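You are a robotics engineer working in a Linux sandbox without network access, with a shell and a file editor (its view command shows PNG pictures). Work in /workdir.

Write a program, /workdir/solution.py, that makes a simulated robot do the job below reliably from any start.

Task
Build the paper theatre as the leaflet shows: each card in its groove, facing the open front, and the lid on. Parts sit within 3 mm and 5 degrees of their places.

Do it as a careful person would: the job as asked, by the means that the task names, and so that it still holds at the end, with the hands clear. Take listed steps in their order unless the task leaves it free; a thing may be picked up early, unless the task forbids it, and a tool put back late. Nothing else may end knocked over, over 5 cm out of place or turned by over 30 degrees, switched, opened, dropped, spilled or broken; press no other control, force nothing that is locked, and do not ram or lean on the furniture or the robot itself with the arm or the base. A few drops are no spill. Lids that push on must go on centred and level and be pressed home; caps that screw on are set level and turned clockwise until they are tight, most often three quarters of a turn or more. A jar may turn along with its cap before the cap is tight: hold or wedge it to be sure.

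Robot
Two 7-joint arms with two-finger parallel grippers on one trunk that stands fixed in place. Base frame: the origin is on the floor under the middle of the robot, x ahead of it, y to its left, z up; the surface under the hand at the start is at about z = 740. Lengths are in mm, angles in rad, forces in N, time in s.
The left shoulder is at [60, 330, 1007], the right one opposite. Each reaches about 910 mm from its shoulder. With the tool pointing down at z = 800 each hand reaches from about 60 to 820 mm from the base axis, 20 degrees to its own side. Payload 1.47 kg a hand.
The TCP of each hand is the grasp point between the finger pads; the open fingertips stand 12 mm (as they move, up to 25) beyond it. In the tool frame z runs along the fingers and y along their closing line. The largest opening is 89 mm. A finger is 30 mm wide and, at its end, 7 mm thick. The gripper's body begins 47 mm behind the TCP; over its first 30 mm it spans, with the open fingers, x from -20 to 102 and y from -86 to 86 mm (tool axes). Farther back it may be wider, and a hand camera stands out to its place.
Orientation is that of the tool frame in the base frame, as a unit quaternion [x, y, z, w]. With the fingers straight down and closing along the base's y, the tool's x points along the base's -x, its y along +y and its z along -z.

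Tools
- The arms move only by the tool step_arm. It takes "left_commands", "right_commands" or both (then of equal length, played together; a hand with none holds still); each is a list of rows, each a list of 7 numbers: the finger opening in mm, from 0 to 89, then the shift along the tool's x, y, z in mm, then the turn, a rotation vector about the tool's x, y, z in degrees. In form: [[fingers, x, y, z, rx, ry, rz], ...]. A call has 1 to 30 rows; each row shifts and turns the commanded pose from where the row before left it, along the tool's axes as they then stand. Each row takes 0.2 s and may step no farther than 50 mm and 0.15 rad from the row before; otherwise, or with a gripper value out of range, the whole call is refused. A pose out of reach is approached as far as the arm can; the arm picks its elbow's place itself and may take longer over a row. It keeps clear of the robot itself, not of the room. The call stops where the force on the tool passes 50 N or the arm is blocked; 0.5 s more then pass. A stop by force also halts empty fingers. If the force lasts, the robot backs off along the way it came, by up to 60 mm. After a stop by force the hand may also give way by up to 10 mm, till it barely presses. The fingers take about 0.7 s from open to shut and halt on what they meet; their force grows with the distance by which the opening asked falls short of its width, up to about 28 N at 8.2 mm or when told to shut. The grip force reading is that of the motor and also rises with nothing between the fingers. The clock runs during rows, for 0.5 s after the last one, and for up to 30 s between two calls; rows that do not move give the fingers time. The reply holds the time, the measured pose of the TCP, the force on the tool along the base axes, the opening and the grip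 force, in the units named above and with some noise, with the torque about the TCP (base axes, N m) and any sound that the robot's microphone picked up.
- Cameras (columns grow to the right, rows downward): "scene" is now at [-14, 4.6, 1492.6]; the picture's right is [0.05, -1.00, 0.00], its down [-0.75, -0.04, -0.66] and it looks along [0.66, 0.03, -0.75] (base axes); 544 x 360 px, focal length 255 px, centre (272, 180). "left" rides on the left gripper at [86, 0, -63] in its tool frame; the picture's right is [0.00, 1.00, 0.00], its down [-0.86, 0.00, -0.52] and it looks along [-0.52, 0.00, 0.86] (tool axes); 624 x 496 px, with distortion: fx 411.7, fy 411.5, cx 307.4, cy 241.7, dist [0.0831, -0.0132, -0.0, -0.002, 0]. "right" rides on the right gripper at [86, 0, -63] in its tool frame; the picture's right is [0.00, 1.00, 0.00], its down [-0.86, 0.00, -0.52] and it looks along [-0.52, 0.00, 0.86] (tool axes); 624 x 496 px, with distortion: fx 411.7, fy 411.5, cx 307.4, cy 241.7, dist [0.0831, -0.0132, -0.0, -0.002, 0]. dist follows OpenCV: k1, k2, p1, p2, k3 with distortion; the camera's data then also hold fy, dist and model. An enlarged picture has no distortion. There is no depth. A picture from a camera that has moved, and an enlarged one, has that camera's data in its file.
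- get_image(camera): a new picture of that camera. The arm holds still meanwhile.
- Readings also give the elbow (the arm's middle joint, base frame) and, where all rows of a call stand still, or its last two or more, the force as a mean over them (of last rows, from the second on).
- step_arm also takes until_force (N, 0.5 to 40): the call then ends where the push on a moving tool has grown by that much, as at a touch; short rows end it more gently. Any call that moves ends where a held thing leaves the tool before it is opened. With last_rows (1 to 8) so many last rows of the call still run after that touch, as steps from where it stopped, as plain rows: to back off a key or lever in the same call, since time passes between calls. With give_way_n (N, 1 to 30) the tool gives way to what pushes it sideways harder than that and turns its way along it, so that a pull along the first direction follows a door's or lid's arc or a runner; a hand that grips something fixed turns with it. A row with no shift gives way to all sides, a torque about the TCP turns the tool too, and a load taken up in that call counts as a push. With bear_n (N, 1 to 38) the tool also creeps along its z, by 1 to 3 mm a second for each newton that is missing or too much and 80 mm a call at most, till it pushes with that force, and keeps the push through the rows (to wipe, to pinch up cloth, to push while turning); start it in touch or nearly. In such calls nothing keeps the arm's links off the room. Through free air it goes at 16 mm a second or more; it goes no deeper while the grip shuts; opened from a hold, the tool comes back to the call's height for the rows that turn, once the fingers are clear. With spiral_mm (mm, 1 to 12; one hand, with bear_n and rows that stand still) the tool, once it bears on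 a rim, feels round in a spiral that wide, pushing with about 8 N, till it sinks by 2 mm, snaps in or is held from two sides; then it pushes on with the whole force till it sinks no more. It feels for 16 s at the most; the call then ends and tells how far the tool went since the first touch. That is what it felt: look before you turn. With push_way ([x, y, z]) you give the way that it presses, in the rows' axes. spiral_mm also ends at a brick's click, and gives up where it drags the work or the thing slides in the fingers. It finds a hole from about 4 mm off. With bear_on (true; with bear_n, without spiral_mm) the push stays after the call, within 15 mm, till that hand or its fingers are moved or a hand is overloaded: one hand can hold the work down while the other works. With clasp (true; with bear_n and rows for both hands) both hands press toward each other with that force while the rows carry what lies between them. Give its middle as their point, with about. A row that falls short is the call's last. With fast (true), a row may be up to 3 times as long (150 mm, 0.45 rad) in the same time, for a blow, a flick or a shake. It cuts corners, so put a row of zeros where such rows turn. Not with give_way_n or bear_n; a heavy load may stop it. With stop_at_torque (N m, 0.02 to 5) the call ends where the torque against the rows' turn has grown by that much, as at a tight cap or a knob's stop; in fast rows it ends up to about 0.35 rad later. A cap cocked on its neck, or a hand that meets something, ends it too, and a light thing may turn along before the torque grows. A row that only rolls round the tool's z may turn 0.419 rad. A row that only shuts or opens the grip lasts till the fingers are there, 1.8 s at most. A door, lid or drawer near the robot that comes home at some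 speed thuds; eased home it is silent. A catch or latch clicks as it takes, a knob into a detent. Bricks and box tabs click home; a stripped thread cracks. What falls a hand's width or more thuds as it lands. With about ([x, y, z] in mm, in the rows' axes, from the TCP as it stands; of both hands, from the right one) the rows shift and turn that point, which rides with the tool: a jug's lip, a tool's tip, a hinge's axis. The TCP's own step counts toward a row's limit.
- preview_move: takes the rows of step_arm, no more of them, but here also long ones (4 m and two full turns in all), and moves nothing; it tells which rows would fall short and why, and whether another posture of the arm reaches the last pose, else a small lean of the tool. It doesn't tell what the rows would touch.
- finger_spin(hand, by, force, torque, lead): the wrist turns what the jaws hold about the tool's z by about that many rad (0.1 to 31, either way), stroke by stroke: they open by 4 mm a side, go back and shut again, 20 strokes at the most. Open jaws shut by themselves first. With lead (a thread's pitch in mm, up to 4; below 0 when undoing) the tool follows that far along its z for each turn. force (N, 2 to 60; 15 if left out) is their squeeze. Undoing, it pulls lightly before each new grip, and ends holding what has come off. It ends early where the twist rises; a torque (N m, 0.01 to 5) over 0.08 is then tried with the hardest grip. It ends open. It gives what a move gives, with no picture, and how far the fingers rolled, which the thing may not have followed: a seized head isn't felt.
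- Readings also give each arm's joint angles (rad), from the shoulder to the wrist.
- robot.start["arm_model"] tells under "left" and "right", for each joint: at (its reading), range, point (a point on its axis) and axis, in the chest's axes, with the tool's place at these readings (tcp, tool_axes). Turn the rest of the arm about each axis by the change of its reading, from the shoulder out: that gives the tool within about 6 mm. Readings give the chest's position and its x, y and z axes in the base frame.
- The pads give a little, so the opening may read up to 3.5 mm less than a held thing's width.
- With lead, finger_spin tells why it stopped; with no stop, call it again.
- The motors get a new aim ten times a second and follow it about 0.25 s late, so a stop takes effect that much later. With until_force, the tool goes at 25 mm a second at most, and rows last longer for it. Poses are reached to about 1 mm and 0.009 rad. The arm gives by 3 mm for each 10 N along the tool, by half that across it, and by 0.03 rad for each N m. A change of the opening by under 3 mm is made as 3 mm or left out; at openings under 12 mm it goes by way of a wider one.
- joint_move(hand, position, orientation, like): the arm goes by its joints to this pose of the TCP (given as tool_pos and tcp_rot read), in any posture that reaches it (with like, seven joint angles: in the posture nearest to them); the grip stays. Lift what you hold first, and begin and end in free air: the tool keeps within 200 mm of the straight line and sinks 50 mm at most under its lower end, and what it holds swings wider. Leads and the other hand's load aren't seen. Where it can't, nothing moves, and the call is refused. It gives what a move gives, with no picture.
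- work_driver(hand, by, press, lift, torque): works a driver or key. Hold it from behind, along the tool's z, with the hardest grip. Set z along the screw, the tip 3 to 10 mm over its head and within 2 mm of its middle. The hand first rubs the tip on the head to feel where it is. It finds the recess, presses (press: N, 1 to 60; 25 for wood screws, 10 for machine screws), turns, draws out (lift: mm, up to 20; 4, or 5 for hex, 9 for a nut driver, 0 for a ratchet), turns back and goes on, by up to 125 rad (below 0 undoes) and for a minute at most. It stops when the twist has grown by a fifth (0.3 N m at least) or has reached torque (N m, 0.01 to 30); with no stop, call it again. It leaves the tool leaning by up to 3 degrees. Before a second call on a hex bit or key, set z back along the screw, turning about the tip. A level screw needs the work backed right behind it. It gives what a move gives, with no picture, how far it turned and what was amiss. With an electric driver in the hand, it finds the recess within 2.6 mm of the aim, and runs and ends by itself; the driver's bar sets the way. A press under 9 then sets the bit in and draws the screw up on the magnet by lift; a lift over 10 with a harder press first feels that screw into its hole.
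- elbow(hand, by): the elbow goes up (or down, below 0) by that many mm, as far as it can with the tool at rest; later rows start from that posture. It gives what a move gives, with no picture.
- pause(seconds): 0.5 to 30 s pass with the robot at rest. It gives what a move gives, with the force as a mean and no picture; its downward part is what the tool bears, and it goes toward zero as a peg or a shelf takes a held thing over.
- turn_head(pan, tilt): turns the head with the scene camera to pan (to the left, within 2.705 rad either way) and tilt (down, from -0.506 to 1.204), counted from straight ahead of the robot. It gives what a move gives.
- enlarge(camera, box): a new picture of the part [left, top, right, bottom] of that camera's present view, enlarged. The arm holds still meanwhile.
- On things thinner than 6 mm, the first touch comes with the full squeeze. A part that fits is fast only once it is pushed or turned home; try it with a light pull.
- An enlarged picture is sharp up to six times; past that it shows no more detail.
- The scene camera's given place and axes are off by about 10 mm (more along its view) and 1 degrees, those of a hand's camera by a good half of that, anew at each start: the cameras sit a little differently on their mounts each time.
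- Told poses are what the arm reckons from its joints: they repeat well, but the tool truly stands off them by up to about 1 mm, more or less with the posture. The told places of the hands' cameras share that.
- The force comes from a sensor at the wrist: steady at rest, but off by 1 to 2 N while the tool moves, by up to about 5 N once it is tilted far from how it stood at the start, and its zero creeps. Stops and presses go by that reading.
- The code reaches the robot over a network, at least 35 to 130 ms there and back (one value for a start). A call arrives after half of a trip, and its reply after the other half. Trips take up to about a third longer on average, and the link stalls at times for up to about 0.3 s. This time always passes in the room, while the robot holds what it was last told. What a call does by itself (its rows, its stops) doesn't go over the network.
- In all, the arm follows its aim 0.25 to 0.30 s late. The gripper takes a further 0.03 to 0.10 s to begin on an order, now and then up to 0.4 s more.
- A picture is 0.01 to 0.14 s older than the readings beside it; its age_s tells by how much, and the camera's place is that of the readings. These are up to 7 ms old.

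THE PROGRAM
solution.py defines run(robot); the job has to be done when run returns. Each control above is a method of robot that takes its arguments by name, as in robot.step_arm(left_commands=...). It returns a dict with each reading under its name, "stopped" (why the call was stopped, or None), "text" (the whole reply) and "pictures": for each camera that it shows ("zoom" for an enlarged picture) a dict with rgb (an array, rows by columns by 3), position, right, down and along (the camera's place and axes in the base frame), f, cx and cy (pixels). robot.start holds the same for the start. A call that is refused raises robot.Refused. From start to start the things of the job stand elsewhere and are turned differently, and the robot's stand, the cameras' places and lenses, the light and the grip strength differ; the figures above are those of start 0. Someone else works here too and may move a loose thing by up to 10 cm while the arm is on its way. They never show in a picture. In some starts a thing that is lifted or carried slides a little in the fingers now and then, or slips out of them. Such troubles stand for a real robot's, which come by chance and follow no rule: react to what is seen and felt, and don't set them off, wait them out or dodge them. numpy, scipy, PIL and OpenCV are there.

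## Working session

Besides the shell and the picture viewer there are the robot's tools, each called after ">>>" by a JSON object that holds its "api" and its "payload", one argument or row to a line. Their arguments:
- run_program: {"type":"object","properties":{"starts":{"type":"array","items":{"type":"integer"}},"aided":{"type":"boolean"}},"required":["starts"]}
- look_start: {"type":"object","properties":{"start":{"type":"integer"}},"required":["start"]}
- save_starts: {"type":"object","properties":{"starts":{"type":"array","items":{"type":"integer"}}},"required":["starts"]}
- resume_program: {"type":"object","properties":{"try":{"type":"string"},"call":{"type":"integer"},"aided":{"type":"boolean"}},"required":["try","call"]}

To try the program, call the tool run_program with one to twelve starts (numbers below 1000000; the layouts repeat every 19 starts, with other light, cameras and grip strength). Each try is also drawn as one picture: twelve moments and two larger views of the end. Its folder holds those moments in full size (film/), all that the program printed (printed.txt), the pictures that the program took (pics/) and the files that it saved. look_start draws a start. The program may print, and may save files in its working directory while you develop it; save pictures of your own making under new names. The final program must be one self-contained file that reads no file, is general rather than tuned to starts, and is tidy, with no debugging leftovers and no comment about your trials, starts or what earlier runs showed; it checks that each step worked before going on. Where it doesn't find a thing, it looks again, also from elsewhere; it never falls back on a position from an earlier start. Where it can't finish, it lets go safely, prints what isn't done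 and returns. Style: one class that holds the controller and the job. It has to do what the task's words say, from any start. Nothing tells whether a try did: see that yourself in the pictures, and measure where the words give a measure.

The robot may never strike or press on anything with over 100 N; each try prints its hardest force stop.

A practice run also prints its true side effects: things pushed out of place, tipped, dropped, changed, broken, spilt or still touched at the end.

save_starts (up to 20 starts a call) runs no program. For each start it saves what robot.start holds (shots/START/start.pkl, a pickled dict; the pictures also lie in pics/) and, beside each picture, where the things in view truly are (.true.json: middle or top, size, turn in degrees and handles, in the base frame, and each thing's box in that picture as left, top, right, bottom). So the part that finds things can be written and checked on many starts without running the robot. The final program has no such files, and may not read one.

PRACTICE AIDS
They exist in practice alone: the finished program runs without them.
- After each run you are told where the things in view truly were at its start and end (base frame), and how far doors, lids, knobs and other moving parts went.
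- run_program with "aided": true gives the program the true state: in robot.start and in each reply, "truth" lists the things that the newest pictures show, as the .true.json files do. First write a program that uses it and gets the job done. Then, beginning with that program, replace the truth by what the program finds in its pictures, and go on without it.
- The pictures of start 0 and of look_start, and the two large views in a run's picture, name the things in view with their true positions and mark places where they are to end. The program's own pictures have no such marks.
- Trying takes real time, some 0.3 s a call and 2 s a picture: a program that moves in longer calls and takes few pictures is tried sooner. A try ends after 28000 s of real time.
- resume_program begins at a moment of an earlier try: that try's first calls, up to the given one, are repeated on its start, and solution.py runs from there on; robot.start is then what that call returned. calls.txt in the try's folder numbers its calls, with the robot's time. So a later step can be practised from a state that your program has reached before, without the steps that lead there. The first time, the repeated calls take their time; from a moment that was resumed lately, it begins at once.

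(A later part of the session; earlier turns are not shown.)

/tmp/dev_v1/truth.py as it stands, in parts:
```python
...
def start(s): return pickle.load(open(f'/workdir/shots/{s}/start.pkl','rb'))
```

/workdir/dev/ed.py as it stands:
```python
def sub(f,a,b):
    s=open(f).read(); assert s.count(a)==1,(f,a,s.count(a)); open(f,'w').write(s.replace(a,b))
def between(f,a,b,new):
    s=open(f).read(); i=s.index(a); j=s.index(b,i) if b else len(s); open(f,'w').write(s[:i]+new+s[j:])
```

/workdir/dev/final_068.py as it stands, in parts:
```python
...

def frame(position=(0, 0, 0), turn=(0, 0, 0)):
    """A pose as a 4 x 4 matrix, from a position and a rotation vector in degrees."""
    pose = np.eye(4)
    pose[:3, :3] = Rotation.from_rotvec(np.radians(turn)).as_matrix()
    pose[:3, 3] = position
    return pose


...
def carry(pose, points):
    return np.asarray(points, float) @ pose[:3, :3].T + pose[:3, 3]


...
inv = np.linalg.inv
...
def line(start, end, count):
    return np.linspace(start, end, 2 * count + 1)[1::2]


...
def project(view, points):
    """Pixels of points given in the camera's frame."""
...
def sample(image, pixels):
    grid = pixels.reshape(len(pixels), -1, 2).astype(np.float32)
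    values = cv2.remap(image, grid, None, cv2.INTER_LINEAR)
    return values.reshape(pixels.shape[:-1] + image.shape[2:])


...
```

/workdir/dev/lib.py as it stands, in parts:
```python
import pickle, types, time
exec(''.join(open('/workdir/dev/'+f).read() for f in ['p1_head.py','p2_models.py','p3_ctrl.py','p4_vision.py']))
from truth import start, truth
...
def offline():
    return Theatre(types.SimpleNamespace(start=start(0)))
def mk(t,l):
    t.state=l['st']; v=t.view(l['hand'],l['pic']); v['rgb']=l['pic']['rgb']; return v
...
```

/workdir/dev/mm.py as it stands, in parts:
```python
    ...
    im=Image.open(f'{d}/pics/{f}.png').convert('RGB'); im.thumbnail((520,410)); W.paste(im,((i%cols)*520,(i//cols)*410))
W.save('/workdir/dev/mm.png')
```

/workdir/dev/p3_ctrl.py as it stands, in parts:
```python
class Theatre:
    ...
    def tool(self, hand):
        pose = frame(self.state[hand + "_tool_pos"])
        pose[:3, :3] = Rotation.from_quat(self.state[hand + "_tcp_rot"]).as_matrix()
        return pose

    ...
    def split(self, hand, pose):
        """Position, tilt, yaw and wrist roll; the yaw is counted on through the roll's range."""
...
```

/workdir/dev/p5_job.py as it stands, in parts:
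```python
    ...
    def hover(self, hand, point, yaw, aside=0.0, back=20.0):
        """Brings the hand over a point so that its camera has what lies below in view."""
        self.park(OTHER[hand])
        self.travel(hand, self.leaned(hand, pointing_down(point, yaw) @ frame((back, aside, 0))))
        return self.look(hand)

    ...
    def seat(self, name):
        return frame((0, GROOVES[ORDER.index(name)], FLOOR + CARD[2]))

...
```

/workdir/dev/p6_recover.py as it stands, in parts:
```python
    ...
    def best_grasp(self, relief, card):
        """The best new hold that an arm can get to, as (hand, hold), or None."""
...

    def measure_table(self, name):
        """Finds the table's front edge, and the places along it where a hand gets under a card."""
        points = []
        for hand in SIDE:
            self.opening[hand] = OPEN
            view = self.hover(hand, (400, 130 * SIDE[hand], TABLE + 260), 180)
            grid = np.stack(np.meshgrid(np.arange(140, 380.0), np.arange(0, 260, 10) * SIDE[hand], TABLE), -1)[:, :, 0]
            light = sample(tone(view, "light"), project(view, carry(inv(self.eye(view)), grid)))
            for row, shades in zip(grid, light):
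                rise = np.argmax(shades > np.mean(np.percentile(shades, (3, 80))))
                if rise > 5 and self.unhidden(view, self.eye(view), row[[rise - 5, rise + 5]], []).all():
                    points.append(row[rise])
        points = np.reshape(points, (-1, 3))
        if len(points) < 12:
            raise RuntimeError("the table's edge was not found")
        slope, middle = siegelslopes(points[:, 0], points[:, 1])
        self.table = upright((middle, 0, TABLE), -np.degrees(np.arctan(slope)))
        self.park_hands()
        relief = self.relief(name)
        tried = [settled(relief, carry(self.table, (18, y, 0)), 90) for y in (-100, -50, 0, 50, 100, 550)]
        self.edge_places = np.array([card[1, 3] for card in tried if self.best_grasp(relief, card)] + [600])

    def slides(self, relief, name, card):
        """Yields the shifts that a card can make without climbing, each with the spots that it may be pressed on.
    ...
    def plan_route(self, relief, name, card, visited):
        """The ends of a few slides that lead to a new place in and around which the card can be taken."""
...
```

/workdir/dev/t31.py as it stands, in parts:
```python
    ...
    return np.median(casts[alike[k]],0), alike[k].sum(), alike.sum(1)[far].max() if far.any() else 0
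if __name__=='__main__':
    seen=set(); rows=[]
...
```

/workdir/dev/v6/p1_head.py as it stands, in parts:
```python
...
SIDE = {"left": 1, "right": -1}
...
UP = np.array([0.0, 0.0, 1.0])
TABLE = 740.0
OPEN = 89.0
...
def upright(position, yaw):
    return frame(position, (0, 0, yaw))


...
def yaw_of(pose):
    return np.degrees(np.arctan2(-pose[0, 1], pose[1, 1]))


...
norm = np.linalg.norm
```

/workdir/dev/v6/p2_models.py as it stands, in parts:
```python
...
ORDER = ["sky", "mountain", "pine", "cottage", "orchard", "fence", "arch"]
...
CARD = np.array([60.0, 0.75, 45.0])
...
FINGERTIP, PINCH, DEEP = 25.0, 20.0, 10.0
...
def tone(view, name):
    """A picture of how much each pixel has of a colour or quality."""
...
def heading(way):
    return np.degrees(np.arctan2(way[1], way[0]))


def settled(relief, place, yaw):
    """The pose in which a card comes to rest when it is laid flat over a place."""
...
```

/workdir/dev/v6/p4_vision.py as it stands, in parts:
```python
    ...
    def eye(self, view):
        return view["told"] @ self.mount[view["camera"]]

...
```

View /workdir/runs/070_start352/film.png

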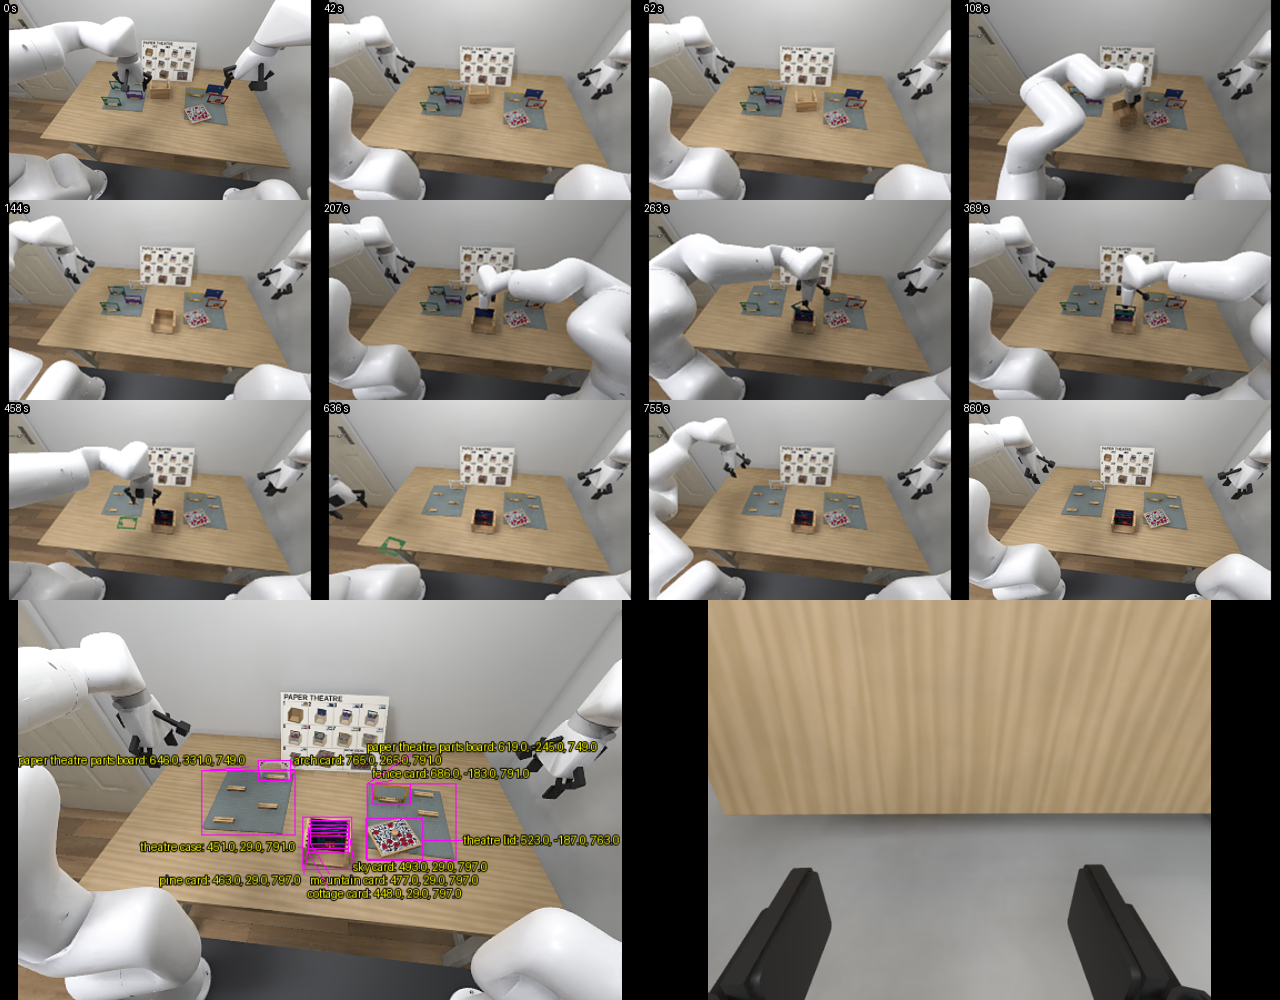

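```bash
cd /workdir/dev; cat lib.py | head -60; cat > t34.py <<'EOF'
import sys,pickle,cv2,numpy as np
sys.path.insert(0,'/workdir/dev')
import final_068 as S
def load(run):
    L=pickle.load(open(f'/workdir/runs/{run}/views.pkl','rb')); out=[]
    for l in L:
        p=l['pic']; rgb=cv2.imdecode(p['rgb'],1)
        told=S.frame(p['position']); told[:3,:3]=np.column_stack([p[a] for a in('right','down','along')])
        out.append(dict(camera=l['hand'],told=told,image=rgb.astype(np.float32),focal=np.array([p['f'],p.get('fy',p['f'])]),centre=np.array([p['cx'],p['cy']])-.5,dist=p.get('dist',np.zeros(5)),mount=l['mount'],t=l['st']['t'],place=l['place']))
    return out
def ortho(v,x0=100,x1=500,y0=-500,y1=800,s=2.0):
    g=np.stack(np.meshgrid(np.arange(y1,y0,-s),np.arange(x1,x0,-s)),-1)[...,::-1]; g=np.dstack([g,np.full(g.shape[:2],740.)])
    loc=S.carry(S.inv(v['told']@v['mount'][v['camera']]),g); px=S.project(v,loc)
    ok=(loc[...,2]>10)&(np.hypot(loc[...,0],loc[...,1])<1.2*loc[...,2])
    im=(S.sample(v['image'],px)*ok[...,None]).astype(np.uint8).copy()
    for x in range(150,x1,50): cv2.line(im,(0,int((x1-x)/s)),(im.shape[1],int((x1-x)/s)),(255,0,0) if x%100 else (0,0,255),1); cv2.putText(im,str(x),(0,int((x1-x)/s)),0,.35,(255,255,0))
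    for y in range(y0,y1,100): cv2.putText(im,str(y),(int((y1-y)/s)-8,10),0,.35,(255,255,0))
    return im
if __name__=='__main__':
    V=load(sys.argv[1]); ims=[]
    for t in map(float,sys.argv[2:]):
        v=min((v for v in V if v['camera']!='scene'),key=lambda v:abs(v['t']-t)); im=ortho(v); cv2.putText(im,f"{v['t']} {v['camera']}",(300,190),0,.5,(255,255,255)); ims.append(im)
    if len(ims)%2: ims.append(ims[0]*0)
    cv2.imwrite('/workdir/dev/mm.png',np.vstack([np.hstack(ims[i:i+2]) for i in range(0,len(ims),2)])[...,::-1])
EOF
grep -n "" ../runs/070_start352/calls.txt | sed -n 209,222p | tr '\n' ' '; python3 t34.py 070_start352 452 462 632 641 678 690 702 710
```

```text
import pickle, types, time
exec(''.join(open('/workdir/dev/'+f).read() for f in ['p1_head.py','p2_models.py','p3_ctrl.py','p4_vision.py']))
from truth import start, truth
from mont import mont
def offline():
    return Theatre(types.SimpleNamespace(start=start(0)))
def mk(t,l):
    t.state=l['st']; v=t.view(l['hand'],l['pic']); v['rgb']=l['pic']['rgb']; return v
def tpose(tr,n):
    c=list(tr[n]['centre']); c[2]={'case':740,'lid':758}.get(n,791); return upright(c,tr[n]['yaw'])
def draw(t,v,things,mount=None,sc=1):
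    eye=v['told']@(mount or t.mount)[v['camera']]
    im=cv2.resize(np.ascontiguousarray(v['image'][:,:,::-1]).astype(np.uint8),None,fx=sc,fy=sc,interpolation=cv2.INTER_CUBIC)
    solids=things
    for n,p in things:
        m=t.match(v,eye,n,p,solids,2)
        if m is None: continue
        px=project(v,carry(inv(eye)@p,m[0])); good=(np.abs(((px-m[1])*m[2]).sum(1))<1.2)&(m[3]>0)
        for q,nn,g in zip((px+.5)*sc-.5,m[2],good):
            d=nn[::-1]*(1,-1)*2*sc
            cv2.line(im,tuple(np.round((q-d)*16).astype(int)),tuple(np.round((q+d)*16).astype(int)),(0,255,0) if g else (0,0,255),1,cv2.LINE_AA,4)
    return im
def diff(a,b):
    d=inv(b)@a; return np.round(np.r_[d[:3,3],turn_of(d)],2)
exec('class Theatre(Theatre):\n'+open('/workdir/dev/p5_job.py').read()+open('/workdir/dev/p6_recover.py').read()+'    def note(self,*a): pass\n')
import glob
class Run:
    def __init__(s,name):
        s.dir=sorted(glob.glob(f'/workdir/runs/{name}*'))[-1]; s.log=pickle.load(open(s.dir+'/views.pkl','rb')); s.t=offline()
    def __call__(s,i):
        l=s.log[i]; l=dict(l,pic=dict(l['pic'],rgb=cv2.imdecode(l['pic']['rgb'],1)))
        s.t.mount=dict(l['mount']); s.t.place=dict(l['place']); return mk(s.t,l)
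def fm(a): return '<' + ' '.join(f'{v:.2f}' for v in np.r_[a[:3, 3], turn_of(a)]) + '>'
209:209 440.6 s enlarge 210:210 443.8 s step_arm 211:211 443.8 s get_image 212:212 447.9 s step_arm 213:213 448.0 s get_image 214:214 452.2 s step_arm 215:215 452.3 s get_image 216:216 457.5 s step_arm 217:217 457.6 s get_image 218:218 461.0 s step_arm 219:219 464.4 s step_arm 220:220 464.5 s get_image 221:221 468.0 s step_arm 222:222 468.2 s preview_move 
```

View /workdir/dev/mm.png

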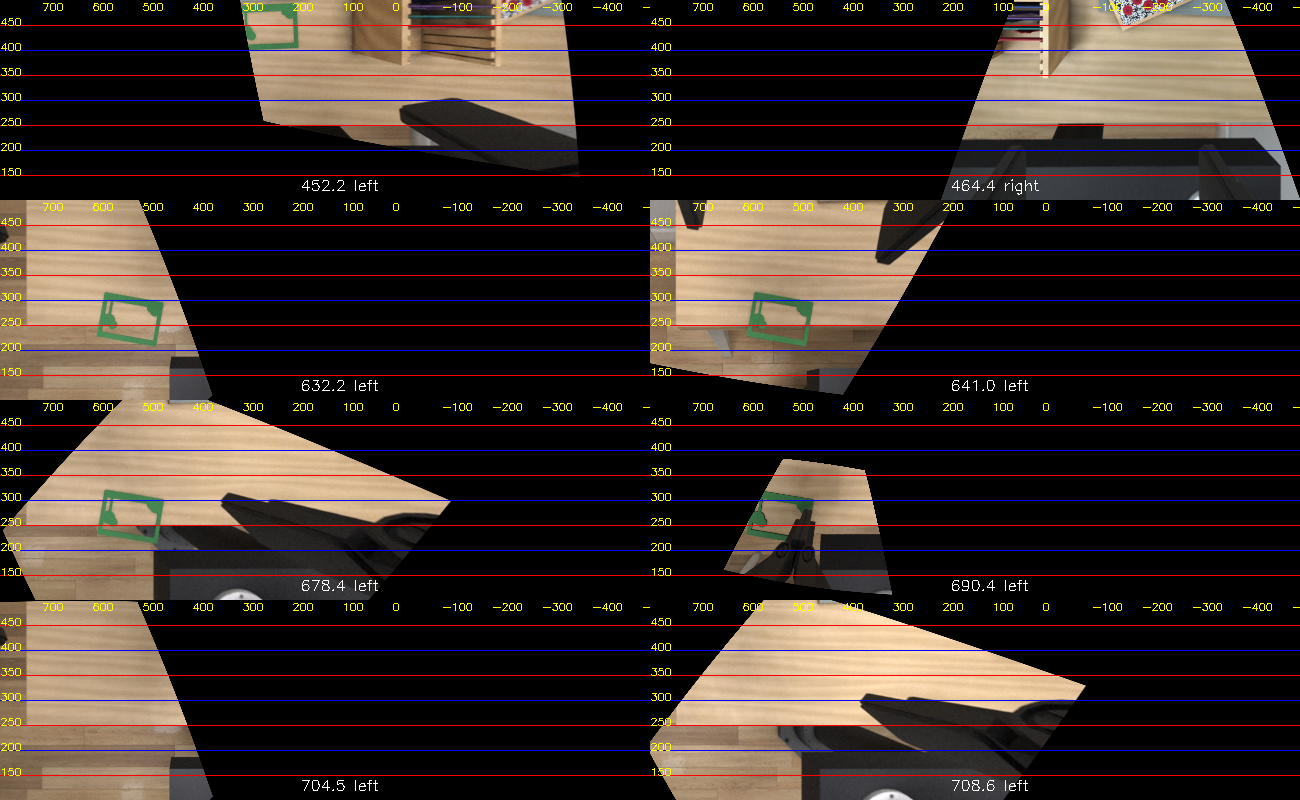

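```bash
cd /workdir/runs; grep -v "search_views\|sight\|next_stroke" 070_start351/log.txt | awk '/INJECT/{f=1} f' | grep -v "by as much" | head -60 | cut -c1-250
```

```text
242.8 #113 INJECT cottage 10/12 [446.90 26.00 969.50]
248.0 #116 locate view41:scene case -> [0.89 <452.44 31.07 740.00 0.01 -0.14 -90.06>]
248.0 #116 seated cottage [0.90 0.00] <0.00 -2.99 56.98 -0.04 0.02 0.00>
248.0 #116 card_is_seated cottage -> False
248.0 #117 locate view42:scene case -> [0.88 <452.37 31.03 739.91 0.05 -0.06 -90.03>]
248.0 #118 locate view43:scene lid -> [1.00 <469.47 -212.19 758.08 0.06 -0.09 -64.58>]
248.0 #119 locate view44:scene big set -> [0.94 <594.15 344.56 739.74 -0.34 0.36 -79.75>]
248.0 #120 locate view45:scene small set -> [0.88 <574.35 -218.81 739.70 -0.05 0.26 -68.31>]
262.3 #126 refined [0.94 1.00 0.88 0.64] [<-0.22 -0.22 -0.01 -0.05 0.01 -0.00> <-0.29 -0.09 -0.30 0.02 0.06 0.15> <-4.19 -1.23 0.01 0.00 0.00 -0.07> <-2.40 -3.61 -0.11 0.02 0.02 0.21>]
262.3 #126 find_fallen cottage -> <445.46 -67.60 791.59 110.70 29.50 110.50>
274.0 #130 grasp right o14 d20.0 b0 <-9.29 0.00 -48.83 0.00 -40.00 0.00>
279.5 #132 draw_near -> <447.09 -67.50 792.22 110.81 29.27 109.51>
284.6 #134 short 0.56
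285.9 #136 raised []
288.0 #137 grip right 0.00 -> 1.60
297.2 #139 pick_up -> True
302.4 #141 locate view51:scene cottage -> [0.96 <431.60 9.14 1023.94 66.79 65.87 -71.85>]
308.3 #143 locate view52:scene cottage -> [0.92 <430.42 -42.16 971.97 3.72 -3.18 90.35>]
308.3 #143 faces cottage [[0.98 [0 0 0]] [-0.39 [0 180 0]] [0.29 [180 0 0]] [-0.71 [0 0 180]]]
308.3 #143 read_faces -> <35.28 0.28 31.23 -0.10 -139.39 0.49>
311.1 #145 locate view53:scene cottage -> [0.96 <431.12 2.84 983.30 -35.24 34.70 84.18>]
319.5 #147 RAISED hand_over the left arm fell short of its aim
335.0 #153 locate view54:scene case -> [0.85 <452.27 31.73 739.88 0.04 -0.02 -90.22>]
335.0 #154 locate view55:scene lid -> [1.00 <469.65 -212.29 757.80 0.09 -0.08 -64.58>]
335.0 #155 locate view56:scene big set -> [0.91 <593.97 345.48 739.70 -0.53 0.21 -80.07>]
335.0 #156 locate view57:scene small set -> [0.89 <574.40 -218.85 739.59 0.01 0.27 -68.35>]
340.3 #158 locate view58:scene cottage -> [0.85 <430.35 9.48 1023.50 66.33 65.75 -71.75>]
346.2 #160 locate view59:scene cottage -> [0.92 <430.32 -41.56 971.74 3.57 -3.29 90.06>]
346.2 #160 faces cottage [[0.95 [0 0 0]] [-0.40 [0 180 0]] [0.29 [180 0 0]] [-0.74 [0 0 180]]]
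346.2 #160 read_faces -> <35.57 0.07 31.55 0.07 -139.39 0.38>
349.0 #162 locate view60:scene cottage -> [0.98 <430.90 3.34 983.42 -35.28 35.25 84.55>]
   STOP #164 step_arm: stopped in row 4 (left hand): the force on the tool passed its limit at 50  F [2.6, 0.1, 2.8] [-2.9, -4.1, -3.3] T [0.29, 0.19, -0.22] [0.37, -0.21, 0.01] gap 33.5 1.6
363.1 #168 RAISED hand_over the cottage card was not handed over
379.1 #174 locate view61:scene case -> [0.86 <452.30 31.74 739.86 0.04 -0.03 -90.23>]
379.1 #175 locate view62:scene lid -> [1.00 <469.64 -212.28 757.81 0.10 -0.09 -64.55>]
379.1 #176 locate view63:scene big set -> [0.92 <593.95 345.51 739.71 -0.53 0.21 -80.07>]
379.1 #177 locate view64:scene small set -> [0.88 <574.30 -218.87 739.60 0.09 0.28 -68.38>]
384.2 #179 locate view65:scene cottage -> [0.96 <429.63 9.40 1022.97 66.49 65.59 -71.95>]
390.1 #181 locate view66:scene cottage -> [0.92 <429.47 -41.92 972.02 3.65 -3.39 90.27>]
390.1 #181 faces cottage [[0.95 [0 0 0]] [-0.40 [0 180 0]] [0.25 [180 0 0]] [-0.74 [0 0 180]]]
390.1 #181 read_faces -> <35.44 0.15 31.42 -0.09 -139.32 0.45>
392.9 #183 locate view67:scene cottage -> [0.96 <430.11 3.67 983.06 -35.27 35.07 84.36>]
401.9 #185 RAISED hand_over the left arm fell short of its aim
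417.4 #191 locate view68:scene case -> [0.87 <452.28 31.72 739.87 0.03 -0.04 -90.23>]
417.4 #192 locate view69:scene lid -> [1.00 <469.62 -212.30 757.81 0.08 -0.09 -64.54>]
417.4 #193 locate view70:scene big set -> [0.93 <594.00 345.40 739.69 -0.52 0.19 -80.08>]
417.4 #194 locate view71:scene small set -> [0.89 <574.34 -218.85 739.59 0.04 0.27 -68.35>]
422.8 #196 locate view72:scene cottage -> [0.92 <429.87 9.19 1023.13 66.39 65.63 -71.88>]
428.7 #198 locate view73:scene cottage -> [0.92 <429.08 -42.22 972.52 3.51 -3.11 90.15>]
428.7 #198 faces cottage [[0.96 [0 0 0]] [-0.36 [0 180 0]] [0.27 [180 0 0]] [-0.72 [0 0 180]]]
428.7 #198 read_faces -> <35.47 -0.01 31.55 -0.01 -139.39 0.29>
431.5 #200 locate view74:scene cottage -> [0.98 <430.62 3.00 983.27 -34.84 35.16 84.46>]
   STOP #202 step_arm: stopped in row 3 (left hand): the force on the tool passed its limit at 50  F [0.3, -3.4, -2.1] [0.0, 2.8, 2.7] T [0.34, 0.1, -0.12] [-0.03, -0.04, 0.04] gap 30.4 1.6
445.8 #206 RAISED hand_over the cottage card was not handed over
461.9 #212 locate view75:scene case -> [0.84 <452.30 31.72 739.87 0.03 -0.03 -90.22>]
461.9 #213 locate view76:scene lid -> [1.00 <469.63 -212.30 757.82 0.10 -0.09 -64.57>]
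461.9 #214 locate view77:scene big set -> [0.92 <594.04 345.33 739.68 -0.52 0.20 -80.05>]
461.9 #215 locate view78:scene small set -> [0.89 <574.38 -218.83 739.57 0.05 0.29 -68.35>]
467.2 #217 locate view79:scene cottage -> [0.92 <429.63 10.16 1023.54 66.59 65.42 -71.73>]
473.1 #219 locate view80:scene cottage -> [0.92 <429.62 -41.88 971.46 3.72 -3.19 90.00>]
```

```bash
cd /workdir/dev; cat > st.py <<'EOF'
import glob,collections,sys
S=collections.defaultdict(lambda:[0,0])
for f in sorted(glob.glob('/workdir/runs/0[4-9]*/log.txt')):
    run=f.split('/')[-2]; 
    if run[:3]<sys.argv[1]: continue
    g=None; n=0
    for l in open(f):
        w=l.split()
        if len(w)<4: continue
        if w[2]=='INJECT': n=0
        if w[2]=='find_fallen' and '<' in l: p=[float(x) for x in l[l.rindex('<')+1:].split()[:3]]
        if w[2]=='grasp' and w[3]!='None': g=(w[5],'p' if w[6]=='b0' else 's','edge' if p[2]<742.5 and p[0]<310 else 'flat6' if 745.5<p[2]<749 else 'low' if p[2]<746 else 'high')
        if w[2]=='pick_up' and g:
            n+=1
            if n<=4: S[g][0]+=w[-1]=='True'; S[g][1]+=1
for k in sorted(S): print(k,S[k])
EOF
python3 st.py 049
```

```text
('d10', 's', 'edge') [1, 1]
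('d10', 's', 'flat6') [1, 1]
('d10', 's', 'high') [17, 17]
('d14', 's', 'edge') [4, 4]
('d14', 's', 'high') [10, 12]
('d14', 's', 'low') [1, 1]
('d20.0', 'p', 'high') [18, 18]
('d3', 's', 'edge') [0, 2]
('d3', 's', 'flat6') [1, 11]
('d3', 's', 'high') [1, 4]
('d3', 's', 'low') [1, 2]
('d5', 's', 'edge') [1, 1]
('d5', 's', 'flat6') [0, 4]
('d5', 's', 'high') [1, 2]
('d5', 's', 'low') [0, 1]
('d7', 's', 'high') [1, 1]
```

```bash
cd /workdir/dev; cat > t35.py <<'EOF'
from t34 import *
import glob,re
D={}
for f in sorted(glob.glob('/workdir/runs/0*/log.txt')):
    run=f.split('/')[-2]
    ts=[float(l.split()[0]) for l in open(f) if ' measure_table ' in l]
    if not ts: continue
    try: L=pickle.load(open(f'/workdir/runs/{run}/views.pkl','rb'))
    except Exception as e: print(run,e); continue
    pick={}
    for l in L:
        if l['hand']!='scene' and l['st']['t']<=ts[0] and np.linalg.norm(np.subtract(l['st'][l['hand']+'_tool_pos'],(420,130*S.SIDE[l['hand']],1000)))<12: pick[l['hand']]=l
    print(run,len(pick))
    if len(pick)==2: D[run]=pick
pickle.dump(D,open('edges.pkl','wb'))
EOF
python3 t35.py | tr '\n' ';'
cat > t36.py <<'EOF'
from lib import *
import t34
D=pickle.load(open('edges.pkl','rb')); ims=[]
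for run,pick in D.items():
    t=offline(); parts=[]
    for h in SIDE:
        l=pick[h]; t.mount=l['mount']; v=mk(t,dict(l,pic=dict(l['pic'],rgb=cv2.imdecode(l['pic']['rgb'],1)))); v['mount']=l['mount']
        parts.append(t34.ortho(v,130,390,0 if h=='left' else -300,300 if h=='left' else 0,2.0))
    im=np.hstack(parts); cv2.putText(im,run[:3]+run[-4:],(100,125),0,.4,(255,255,255)); ims.append(im)
while len(ims)%4: ims.append(ims[0]*0)
cv2.imwrite('mm.png',np.vstack([np.hstack(ims[i:i+4]) for i in range(0,len(ims),4)])[...,::-1])
EOF
python3 t36.py
```

```text
036_start140 2;036_start141 2;036_start144 2;038_start161 2;039_start161 2;040_start144 2;042_start141 2;046_start140 2;047_start141 2;049_start167 2;050_start168 2;050_start169 2;050_start170 2;050_start172 2;050_start173 2;050_start175 2;051_start181 2;067_start339 2;070_start343 2;070_start344 2;070_start346 2;070_start347 2;070_start348 2;070_start349 2;070_start352 2;070_start353 2;070_start354 2;
```

View /workdir/dev/mm.png

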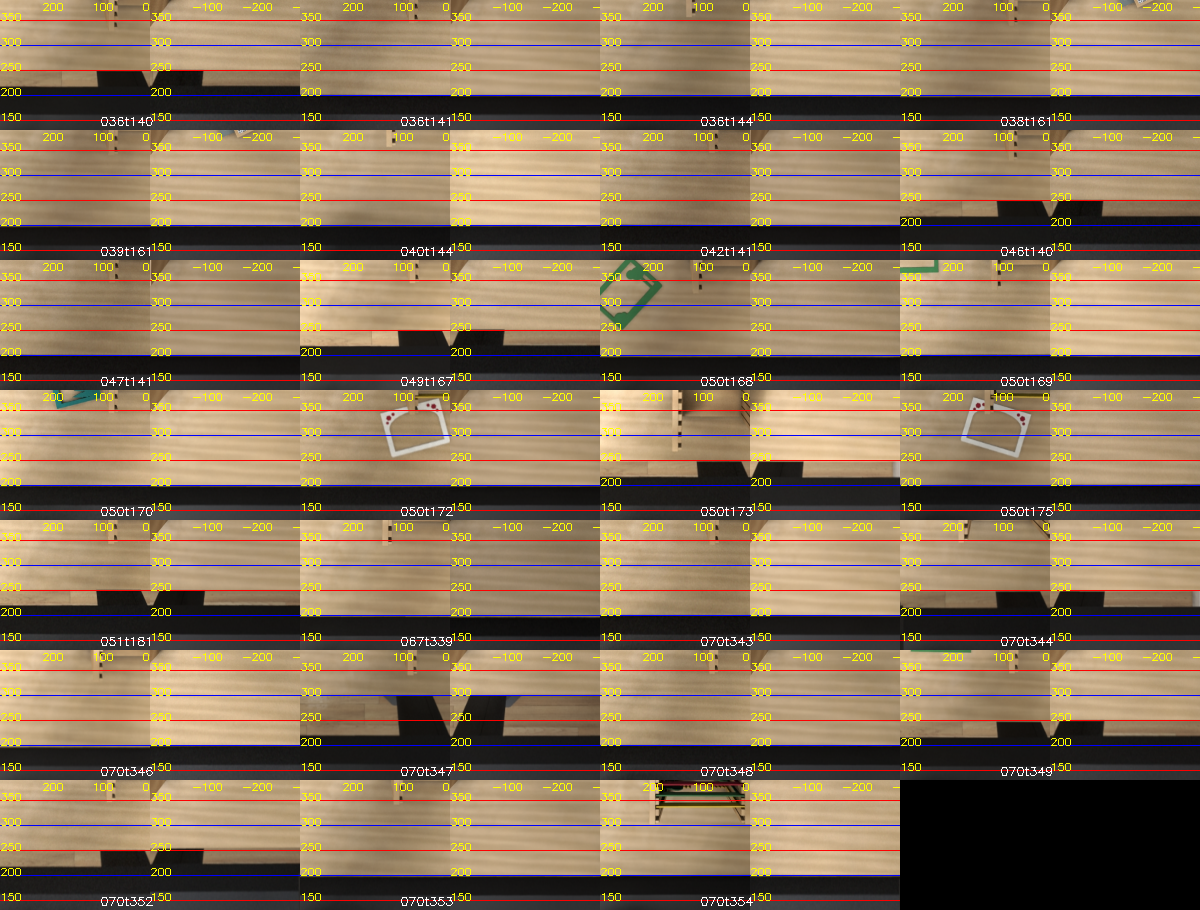

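```bash
cd /workdir/dev; grep -n "def measure_table" -A24 p6_recover.py | head -5; cat > e9.py <<'EOF'
from ed import *
between('p6_recover.py', '    def measure_table(', '    def slides(', '''    def table_edge(self, view, side):
        """Points of the table's front edge; it is first picked up where it shows against the robot's dark trunk."""
        grid = np.stack(np.meshgrid(np.arange(140, 380.0), np.arange(30, 270, 10) * side, TABLE), -1)[:, :, 0]
        light = sample(tone(view, "light"), project(view, carry(inv(self.eye(view)), grid)))
        rise = int(np.median(np.argmax(light[:7] > np.mean(np.percentile(light[:7], (3, 90))), axis=1)))
        if not 10 < rise < 220:
            raise RuntimeError("the table's edge was not found")
        near = np.arange(rise - 7, rise + 8)
        return grid[np.arange(len(grid)), near[np.argmax(light[:, near + 2] - light[:, near - 2], axis=1)]]

    def measure_table(self, name):
        """Finds the table's front edge, and the places along it where a hand gets under a card."""
        self.opening = dict.fromkeys(SIDE, OPEN)
        points = np.vstack([self.table_edge(self.hover(hand, (400, 130 * side, TABLE + 260), 180), side)
                            for hand, side in SIDE.items()])
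        slope, middle = np.polyfit(points[:, 1], points[:, 0], 1)
        self.table = upright((middle, 0, TABLE), -np.degrees(np.arctan(slope)))
        relief = self.relief(name)
        tried = [settled(relief, carry(self.table, (18, y, 0)), 90) for y in (-100, -50, 0, 50, 100, 550)]
        self.edge_places = np.array([card[1, 3] for card in tried if self.best_grasp(relief, card)] + [600])

''')
EOF
python3 e9.py; cat > t37.py <<'EOF'
from lib import *
D=pickle.load(open('edges.pkl','rb'))
for run,pick in D.items():
    t=offline(); P=[]
    for h in SIDE:
        l=pick[h]; t.mount=l['mount']; v=mk(t,dict(l,pic=dict(l['pic'],rgb=cv2.imdecode(l['pic']['rgb'],1)))); P.append(t.table_edge(v,SIDE[h]))
    P=np.vstack(P); a,b=np.polyfit(P[:,1],P[:,0],1); s,m=siegelslopes(P[:,0],P[:,1])
    print(run,f'lsq {b:.1f} {b+550*a:.1f}  siegel {m:.1f} {m+550*s:.1f}  res {np.abs(P[:,0]-b-a*P[:,1]).max():.1f}')
EOF
python3 t37.py
```

```text
200:    def measure_table(self, name):
201-        """Finds the table's front edge, and the places along it where a hand gets under a card."""
202-        points = []
203-        for hand in SIDE:
204-            self.opening[hand] = OPENTraceback (most recent call last):
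  File "/workdir/dev/t37.py", line 6, in <module>
    l=pick[h]; t.mount=l['mount']; v=mk(t,dict(l,pic=dict(l['pic'],rgb=cv2.imdecode(l['pic']['rgb'],1)))); P.append(t.table_edge(v,SIDE[h]))
                                                                                                                    ~~~~~~~~~~~~^^^^^^^^^^^
  File "<string>", line 610, in table_edge
RuntimeError: the table's edge was not found
```

```bash
cd /workdir/dev; python3 - <<'EOF'
from ed import *
sub('p6_recover.py','light[:7] > np.mean(np.percentile(light[:7], (3, 90)))','light[:7] > np.percentile(light, 85) - 0.7')
EOF
python3 t37.py
```

```text
036_start140 lsq 250.3 248.8  siegel 251.0 251.0  res 6.0
036_start141 lsq 199.5 201.5  siegel 199.5 201.1  res 1.4
036_start144 lsq 198.1 197.8  siegel 198.0 198.0  res 0.8
038_start161 lsq 197.6 195.5  siegel 197.6 196.0  res 1.0
039_start161 lsq 197.6 196.7  siegel 198.0 198.0  res 0.7
040_start144 lsq 198.4 197.2  siegel 198.0 198.0  res 0.9
042_start141 lsq 199.4 201.6  siegel 199.4 201.1  res 0.7
046_start140 lsq 250.5 249.7  siegel 250.5 249.1  res 6.3
047_start141 lsq 199.2 202.2  siegel 199.3 201.5  res 1.1
049_start167 lsq 251.3 250.5  siegel 252.0 252.0  res 5.0
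050_start168 lsq 197.0 197.0  siegel 197.0 197.0  res 0.0
050_start169 lsq 199.1 202.5  siegel 199.0 201.8  res 1.7
050_start170 lsq 198.3 199.5  siegel 198.0 198.0  res 0.7
050_start172 lsq 198.0 197.7  siegel 198.0 198.0  res 0.9
050_start173 lsq 248.4 250.6  siegel 248.0 248.0  res 7.1
050_start175 lsq 199.6 197.5  siegel 199.6 197.8  res 0.5
051_start181 lsq 251.3 253.3  siegel 251.0 251.0  res 3.2
067_start339 lsq 196.8 199.2  siegel 196.7 198.6  res 0.8
070_start343 lsq 199.4 201.3  siegel 199.4 201.0  res 1.3
070_start344 lsq 248.5 248.3  siegel 249.0 249.0  res 1.4
070_start346 lsq 197.5 192.9  siegel 197.5 193.4  res 1.2
070_start347 lsq 300.7 301.8  siegel 301.0 301.0  res 1.9
070_start348 lsq 199.5 201.0  siegel 200.0 200.0  res 1.1
070_start349 lsq 249.0 246.0  siegel 248.9 246.2  res 4.3
070_start352 lsq 252.6 247.0  siegel 252.9 247.4  res 3.3
070_start353 lsq 197.7 197.0  siegel 198.0 198.0  res 0.7
070_start354 lsq 198.5 200.0  siegel 198.5 199.9  res 0.4
```

```bash
cd /workdir/dev; python3 - <<'EOF'
from ed import *
sub('p6_recover.py','np.polyfit(points[:, 1], points[:, 0], 1)','siegelslopes(points[:, 0], points[:, 1])')
EOF
nproc; cat > t38.py <<'EOF'
# collect landing cases: first find_fallen after every drop
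from lib import *
E=pickle.load(open('edges.pkl','rb')); C=[]
for f in sorted(glob.glob('/workdir/runs/0*/log.txt')):
    run=f.split('/')[-2]
    if run[:3] not in('036','038','049','050','051','063','067','070'): continue
    lines=open(f).read().splitlines(); L=None; new=True
    for l in lines:
        w=l.split()
        if len(w)<4: continue
        if w[2]=='pick_up' and w[-1]=='True' or w[2]=='card_is_seated' and w[-1]=='True': new=True
        if w[2]=='find_fallen' and '<' in l and new:
            new=False
            if L is None: L=pickle.load(open(f'/workdir/runs/{run}/views.pkl','rb'))
            after=[v for v in L if v['st']['t']>float(w[0])] or L[-1:]
            p=[float(x) for x in l[l.rindex('<')+1:-1].split()]
            edge=None
            if run in E:
                t=offline(); P=[]
                for h in SIDE:
                    q=E[run][h]; t.mount=q['mount']; P.append(t.table_edge(mk(t,dict(q,pic=dict(q['pic'],rgb=cv2.imdecode(q['pic']['rgb'],1)))),SIDE[h]))
                edge=np.median(np.vstack(P)[:,0])
            if len(after[0]['place'])==4: C.append(dict(run=run,call=w[1],name=w[3],card=frame(p[:3],p[3:]),place=after[0]['place'],edge=edge or 200.))
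pickle.dump(C,open('landings.pkl','wb')); print(len(C))
EOF
python3 t38.py
cat > t39.py <<'EOF'
from lib import *
import sys
from multiprocessing import Pool
def setup(c):
    t=offline(); t.place=dict(c['place']); t.waiting=ORDER[ORDER.index(c['name']):]
    for n in ORDER[:ORDER.index(c['name'])]: t.models['case']['boxes'].append(carry(t.seat(n),[-CARD,CARD]))
    t.can_get_to=lambda *a: True; t.table=upright((c['edge'],0,TABLE),0)
    t.card_holds=[h for h in t.card_holds if h.depth>=DEEP or not h.scoop]
    relief=t.relief(c['name'])
    tried=[settled(relief,carry(t.table,(18,y,0)),90) for y in (-100,-50,0,50,100,550)]
    t.edge_places=np.array([card[1,3] for card in tried if t.best_grasp(relief,card)]+[600])
    return t,relief
def one(c):
    t,relief=setup(c); s=f"{c['run'][:3]}_{c['run'][-3:]}{c['call']:>5} {c['name']:8} {np.round(c['card'][:3,3]-UP*740)} yaw {heading(c['card'][:3,0]):.0f} edge {c['edge']:.0f}"
    if t.best_grasp(relief,c['card']): return s+' GRASP'
    t0=time.time(); r=t.plan_route(relief,c['name'],c['card'],[c['card'][:3,3]])
    return s+f' {t.edge_places.round()} {time.time()-t0:.0f}s '+(' '.join(f'({p[0]:.0f},{p[1]:.0f})' for p in r) or 'NONE')
if __name__=='__main__':
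    cv2.setNumThreads(0)
    with Pool(4) as p: R=p.map(one,pickle.load(open('landings.pkl','rb')),1)
    print(sum('GRASP' in r for r in R),'direct of',len(R))
    for r in R:
        if 'GRASP' not in r: print(r)
EOF
time OMP_NUM_THREADS=1 OPENBLAS_NUM_THREADS=1 python3 t39.py
```

```text
2
75
47 direct of 75
036_140 #159 cottage  [ 538. -224.   17.] yaw 85 edge 251 [-100.  -50.    0.   50.  100.  550.  600.] 2s (514,-222)
036_144 #183 mountain [496. 225.   7.] yaw 94 edge 198 [-100.  -50.    0.   50.  100.  550.  600.] 13s (414,296) (324,375) (271,483) (217,590)
038_161  #70 sky      [ 746. -221.   10.] yaw 112 edge 198 [550. 600.] 4s (733,-234)
049_166 #129 mountain [589. 175.   6.] yaw -90 edge 200 [-100.  -50.    0.   50.  100.  550.  600.] 18s (589,145)
049_167  #72 sky      [ 689. -339.   19.] yaw -78 edge 252 [-100.  -50.    0.   50.  100.  550.  600.] 27s (748,-326) (722,-209) (696,-92) (666,-72) (548,-98) (431,-124) (320,-149) (264,-113)
050_168 #185 orchard  [326. 249.   1.] yaw -42 edge 197 [550. 600.] 0s (275,358) (269,478) (212,530)
050_169 #154 orchard  [410. 285.   1.] yaw -89 edge 200 [-100.  -50.    0.   50.  100.  550.  600.] 20s (363,396) (281,475) (233,585) (216,602)
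050_169 #339 fence    [572.   9.  10.] yaw 26 edge 200 [-100.  -50.    0.   50.  100.  550.  600.] 2s (584,5) (573,-0) (576,-42)
050_170 #149 pine     [424. 156.   4.] yaw 13 edge 198 [-100.  -50.    0.   50.  100.  550.  600.] 25s (355,253) (285,351) (259,468) (232,585)
050_172 #224 arch     [316.  71.   1.] yaw 105 edge 198 [-100.  -50.    0.   50.  100.  550.  600.] 19s (285,187) (255,303) (271,422) (247,515) (211,563)
050_173  #69 sky      [ 703. -176.   19.] yaw -81 edge 248 [-100.  -50.    0.   50.  100.  550.  600.] 24s (762,-273) (660,-336) (541,-354) (458,-367) (396,-264) (333,-162) (271,-116)
050_175 #215 arch     [317. 110.   1.] yaw -107 edge 200 [-100.  -50.    0.   50.  100.  550.  600.] 20s (305,223) (294,343) (282,456) (270,575) (212,544)
051_181  #72 sky      [ 684. -317.   19.] yaw -93 edge 251 [-100.  -50.    0.   50.  100.  550.  600.] 4s (744,-346)
067_339  #73 sky      [ 767. -263.   10.] yaw 88 edge 196 [550. 600.] 21s (740,-323) (711,-292) (695,-247) (695,-229)
070_343 #204 fence    [ 544. -124.   16.] yaw -90 edge 199 [-100.  -50.    0.   50.  100.  550.  600.] 3s (544,-195)
070_343 #389 arch     [351.  26.   7.] yaw 88 edge 199 [-100.  -50.    0.   50.  100.  550.  600.] 23s (308,46) (347,82) (347,64)
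070_344  #89 mountain [514. 269.   4.] yaw 97 edge 249 [-100.  -50.    0.   50.  100.  550.  600.] 12s (398,301) (342,401) (330,502) (263,554)
070_344 #228 mountain [607. 254.   1.] yaw 28 edge 249 [-100.  -50.    0.   50.  100.  550.  600.] 13s (488,242) (470,240) (382,312) (328,413) (316,532) (264,548)
070_346 #193 orchard  [437. 377.   4.] yaw 89 edge 198 [550. 600.] 9s (354,463) (249,509) (212,604)
070_347 #289 orchard  [432. 163.   0.] yaw -90 edge 301 [-100.  -50.    0.   50.  100.  550.  600.] 1s (318,163) (319,103)
070_348  #74 sky      [ 583. -174.   15.] yaw 90 edge 200 [-100.  -50.    0.   50.  100.  550.  600.] 4s (584,-126)
070_348 #182 mountain [546. 209.   5.] yaw 19 edge 200 [-100.  -50.    0.   50.  100.  550.  600.] 23s (426,217) (351,303) (315,410) (255,478) (217,592)
070_348 #768 fence    [544. -81.  15.] yaw 77 edge 200 [-100.  -50.    0.   50.  100.  550.  600.] 0s (546,-93)
070_349 #195 orchard  [432. 218.   1.] yaw -91 edge 249 [-100.  -50.    0.   50.  100.  550.  600.] 1s (321,174) (264,120)
070_349 #371 arch     [688. 266.   8.] yaw 89 edge 249 [-100.  -50.    0.   50.  100.  550.  600.] 15s (686,182) (566,185) (452,188) (332,190) (262,124) (262,100)
070_352 #215 orchard  [447. 266.   0.] yaw 92 edge 253 [-100.  -50.    0.   50.  100.  550.  600.] 3s (370,182) (289,94) (272,49)
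070_353  #73 sky      [553.  26.   0.] yaw -89 edge 198 [-100.  -50.    0.   50.  100.  550.  600.] 7s NONE
070_354 #225 arch     [655. 398.   7.] yaw 83 edge 198 [-100.  -50.    0.   50.  100.  550.  600.] 9s (641,291) (522,306) (459,386) (355,446) (281,540) (216,549)
real	1m45.724s
user	3m21.150s
sys	0m1.593s
```

```bash
cd /workdir/dev; python3 - <<'EOF'
from lib import *
L=pickle.load(open('/workdir/runs/070_start344/views.pkl','rb'))
t=offline()
for l in L:
    s=l['st']
    if 640<s['t']<830 and l['hand']=='left':
        t.state=s; T=t.tool('left'); print(round(s['t'],1),np.round(T[:3,3]),'yaw',round(yaw_of(T)),'roll',round(t.split('left',T)[1]),np.round(s['left_joint angles'],2),s['left_elbow'],round(s['left_finger_gap']))
m=start(0)['arm_model']['left']; print(m['range'])
EOF
grep -h "dragged" ../runs/0[5-7]*/log.txt | tr -d '[]' | awk '{n++; if ($6<2) l++} END {print n, l}'; grep -h "passed its limit" ../runs/0[4-7]*/log.txt | wc -l;  grep -l "passed its limit" ../runs/0[4-7]*/log.txt
```

```text
643.0 [ 362.  367. 1000.] yaw -63 roll 111 [-0.71 -0.67  0.46  2.47  0.3   1.31  1.64] [-36.1, 217.1, 1265.0] 89
650.3 [487. 294. 797.] yaw 145 roll -30 [-0.2   0.18  0.28  2.39 -0.09  0.59 -0.46] [161.9, 336.1, 1286.9] 0
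665.4 [357. 267. 999.] yaw 58 roll -110 [ 0.06 -0.6   0.12  2.48  0.07  1.26 -1.99] [-63.0, 331.9, 1278.1] 89
669.7 [ 450.  314. 1000.] yaw 178 roll 0 [-0.43 -0.31  0.42  2.24  0.14  1.2  -0.12] [28.1, 291.9, 1299.9] 89
673.8 [362. 370. 999.] yaw -63 roll 110 [-0.84 -0.72  0.55  2.47  0.37  1.33  1.56] [-27.2, 192.1, 1255.9] 89
678.2 [370. 252. 797.] yaw -57 roll 138 [-0.95 -0.43  1.3   2.74  0.72  0.66  1.88] [37.0, 212.0, 1279.1] 0
704.9 [ 363.  365. 1002.] yaw 76 roll -110 [ 0.3  -0.63 -0.33  2.47 -0.2   1.29 -1.73] [-61.0, 384.9, 1273.0] 89
709.0 [435. 440. 999.] yaw -164 roll 0 [-0.12 -0.28 -0.15  2.23 -0.04  1.19  0.04] [27.7, 334.2, 1303.1] 89
713.3 [334. 464. 999.] yaw -43 roll 110 [-0.55 -0.59  0.07  2.48  0.05  1.26  1.88] [-41.1, 264.0, 1279.2] 89
722.4 [342. 307. 796.] yaw 119 roll -56 [ 0.41 -0.29 -0.38  2.9  -0.2   0.53 -0.84] [34.0, 362.9, 1302.1] 0
736.7 [ 362.  378. 1000.] yaw 79 roll -110 [ 0.48 -0.68 -0.51  2.46 -0.31  1.32 -1.61] [-61.0, 421.1, 1263.0] 89
741.0 [ 430.  457. 1000.] yaw -161 roll 0 [ 0.05 -0.3  -0.34  2.24 -0.1   1.19  0.09] [21.1, 349.0, 1301.9] 89
745.3 [ 328.  477. 1000.] yaw -41 roll 110 [-0.4  -0.6  -0.08  2.48 -0.04  1.25  1.96] [-53.0, 285.8, 1279.0] 89
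753.4 [432. 377. 795.] yaw 138 roll -49 [ 0.39  0.03 -0.52  2.59  0.03  0.53 -0.88] [119.1, 332.9, 1299.0] 0
768.5 [ 362.  370. 1000.] yaw 77 roll -110 [ 0.49 -0.69 -0.49  2.47 -0.31  1.31 -1.61] [-61.0, 421.9, 1262.9] 89
772.8 [432. 446. 999.] yaw -163 roll 0 [ 0.06 -0.3  -0.32  2.24 -0.1   1.19  0.09] [21.0, 349.2, 1301.0] 89
777.1 [331. 470. 999.] yaw -43 roll 110 [-0.39 -0.6  -0.07  2.48 -0.04  1.25  1.96] [-53.1, 288.0, 1279.0] 89
786.2 [402. 406. 796.] yaw 118 roll -75 [ 0.58 -0.07 -0.81  2.67 -0.1   0.52 -1.23] [94.0, 353.9, 1302.1] 0
806.7 [324. 482. 999.] yaw 100 roll -110 [ 0.24 -0.74 -0.6   2.46 -0.4   1.35 -1.53] [-94.1, 399.1, 1251.9] 89
811.0 [ 360.  580. 1000.] yaw -140 roll 0 [-0.18 -0.32 -0.46  2.23 -0.15  1.2   0.13] [10.0, 345.1, 1300.1] 89
815.3 [ 257.  562. 1000.] yaw -20 roll 110 [-0.66 -0.61 -0.17  2.48 -0.1   1.26  2.01] [-44.0, 260.1, 1276.9] 89
823.9 [355. 504. 795.] yaw 145 roll -65 [ 0.38 -0.11 -0.94  2.7  -0.19  0.52 -1.  ] [74.0, 370.0, 1302.0] 0
[[-3.05433, 3.05433], [-2.02458, 2.05949], [-3.05433, 3.05433], [-0.05236, 3.15905], [-3.05433, 3.05433], [-1.65806, 3.10669], [-3.05433, 3.05433]]
314 39
8
../runs/044_start101/log.txt
../runs/070_start344/log.txt
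../runs/070_start351/log.txt
```

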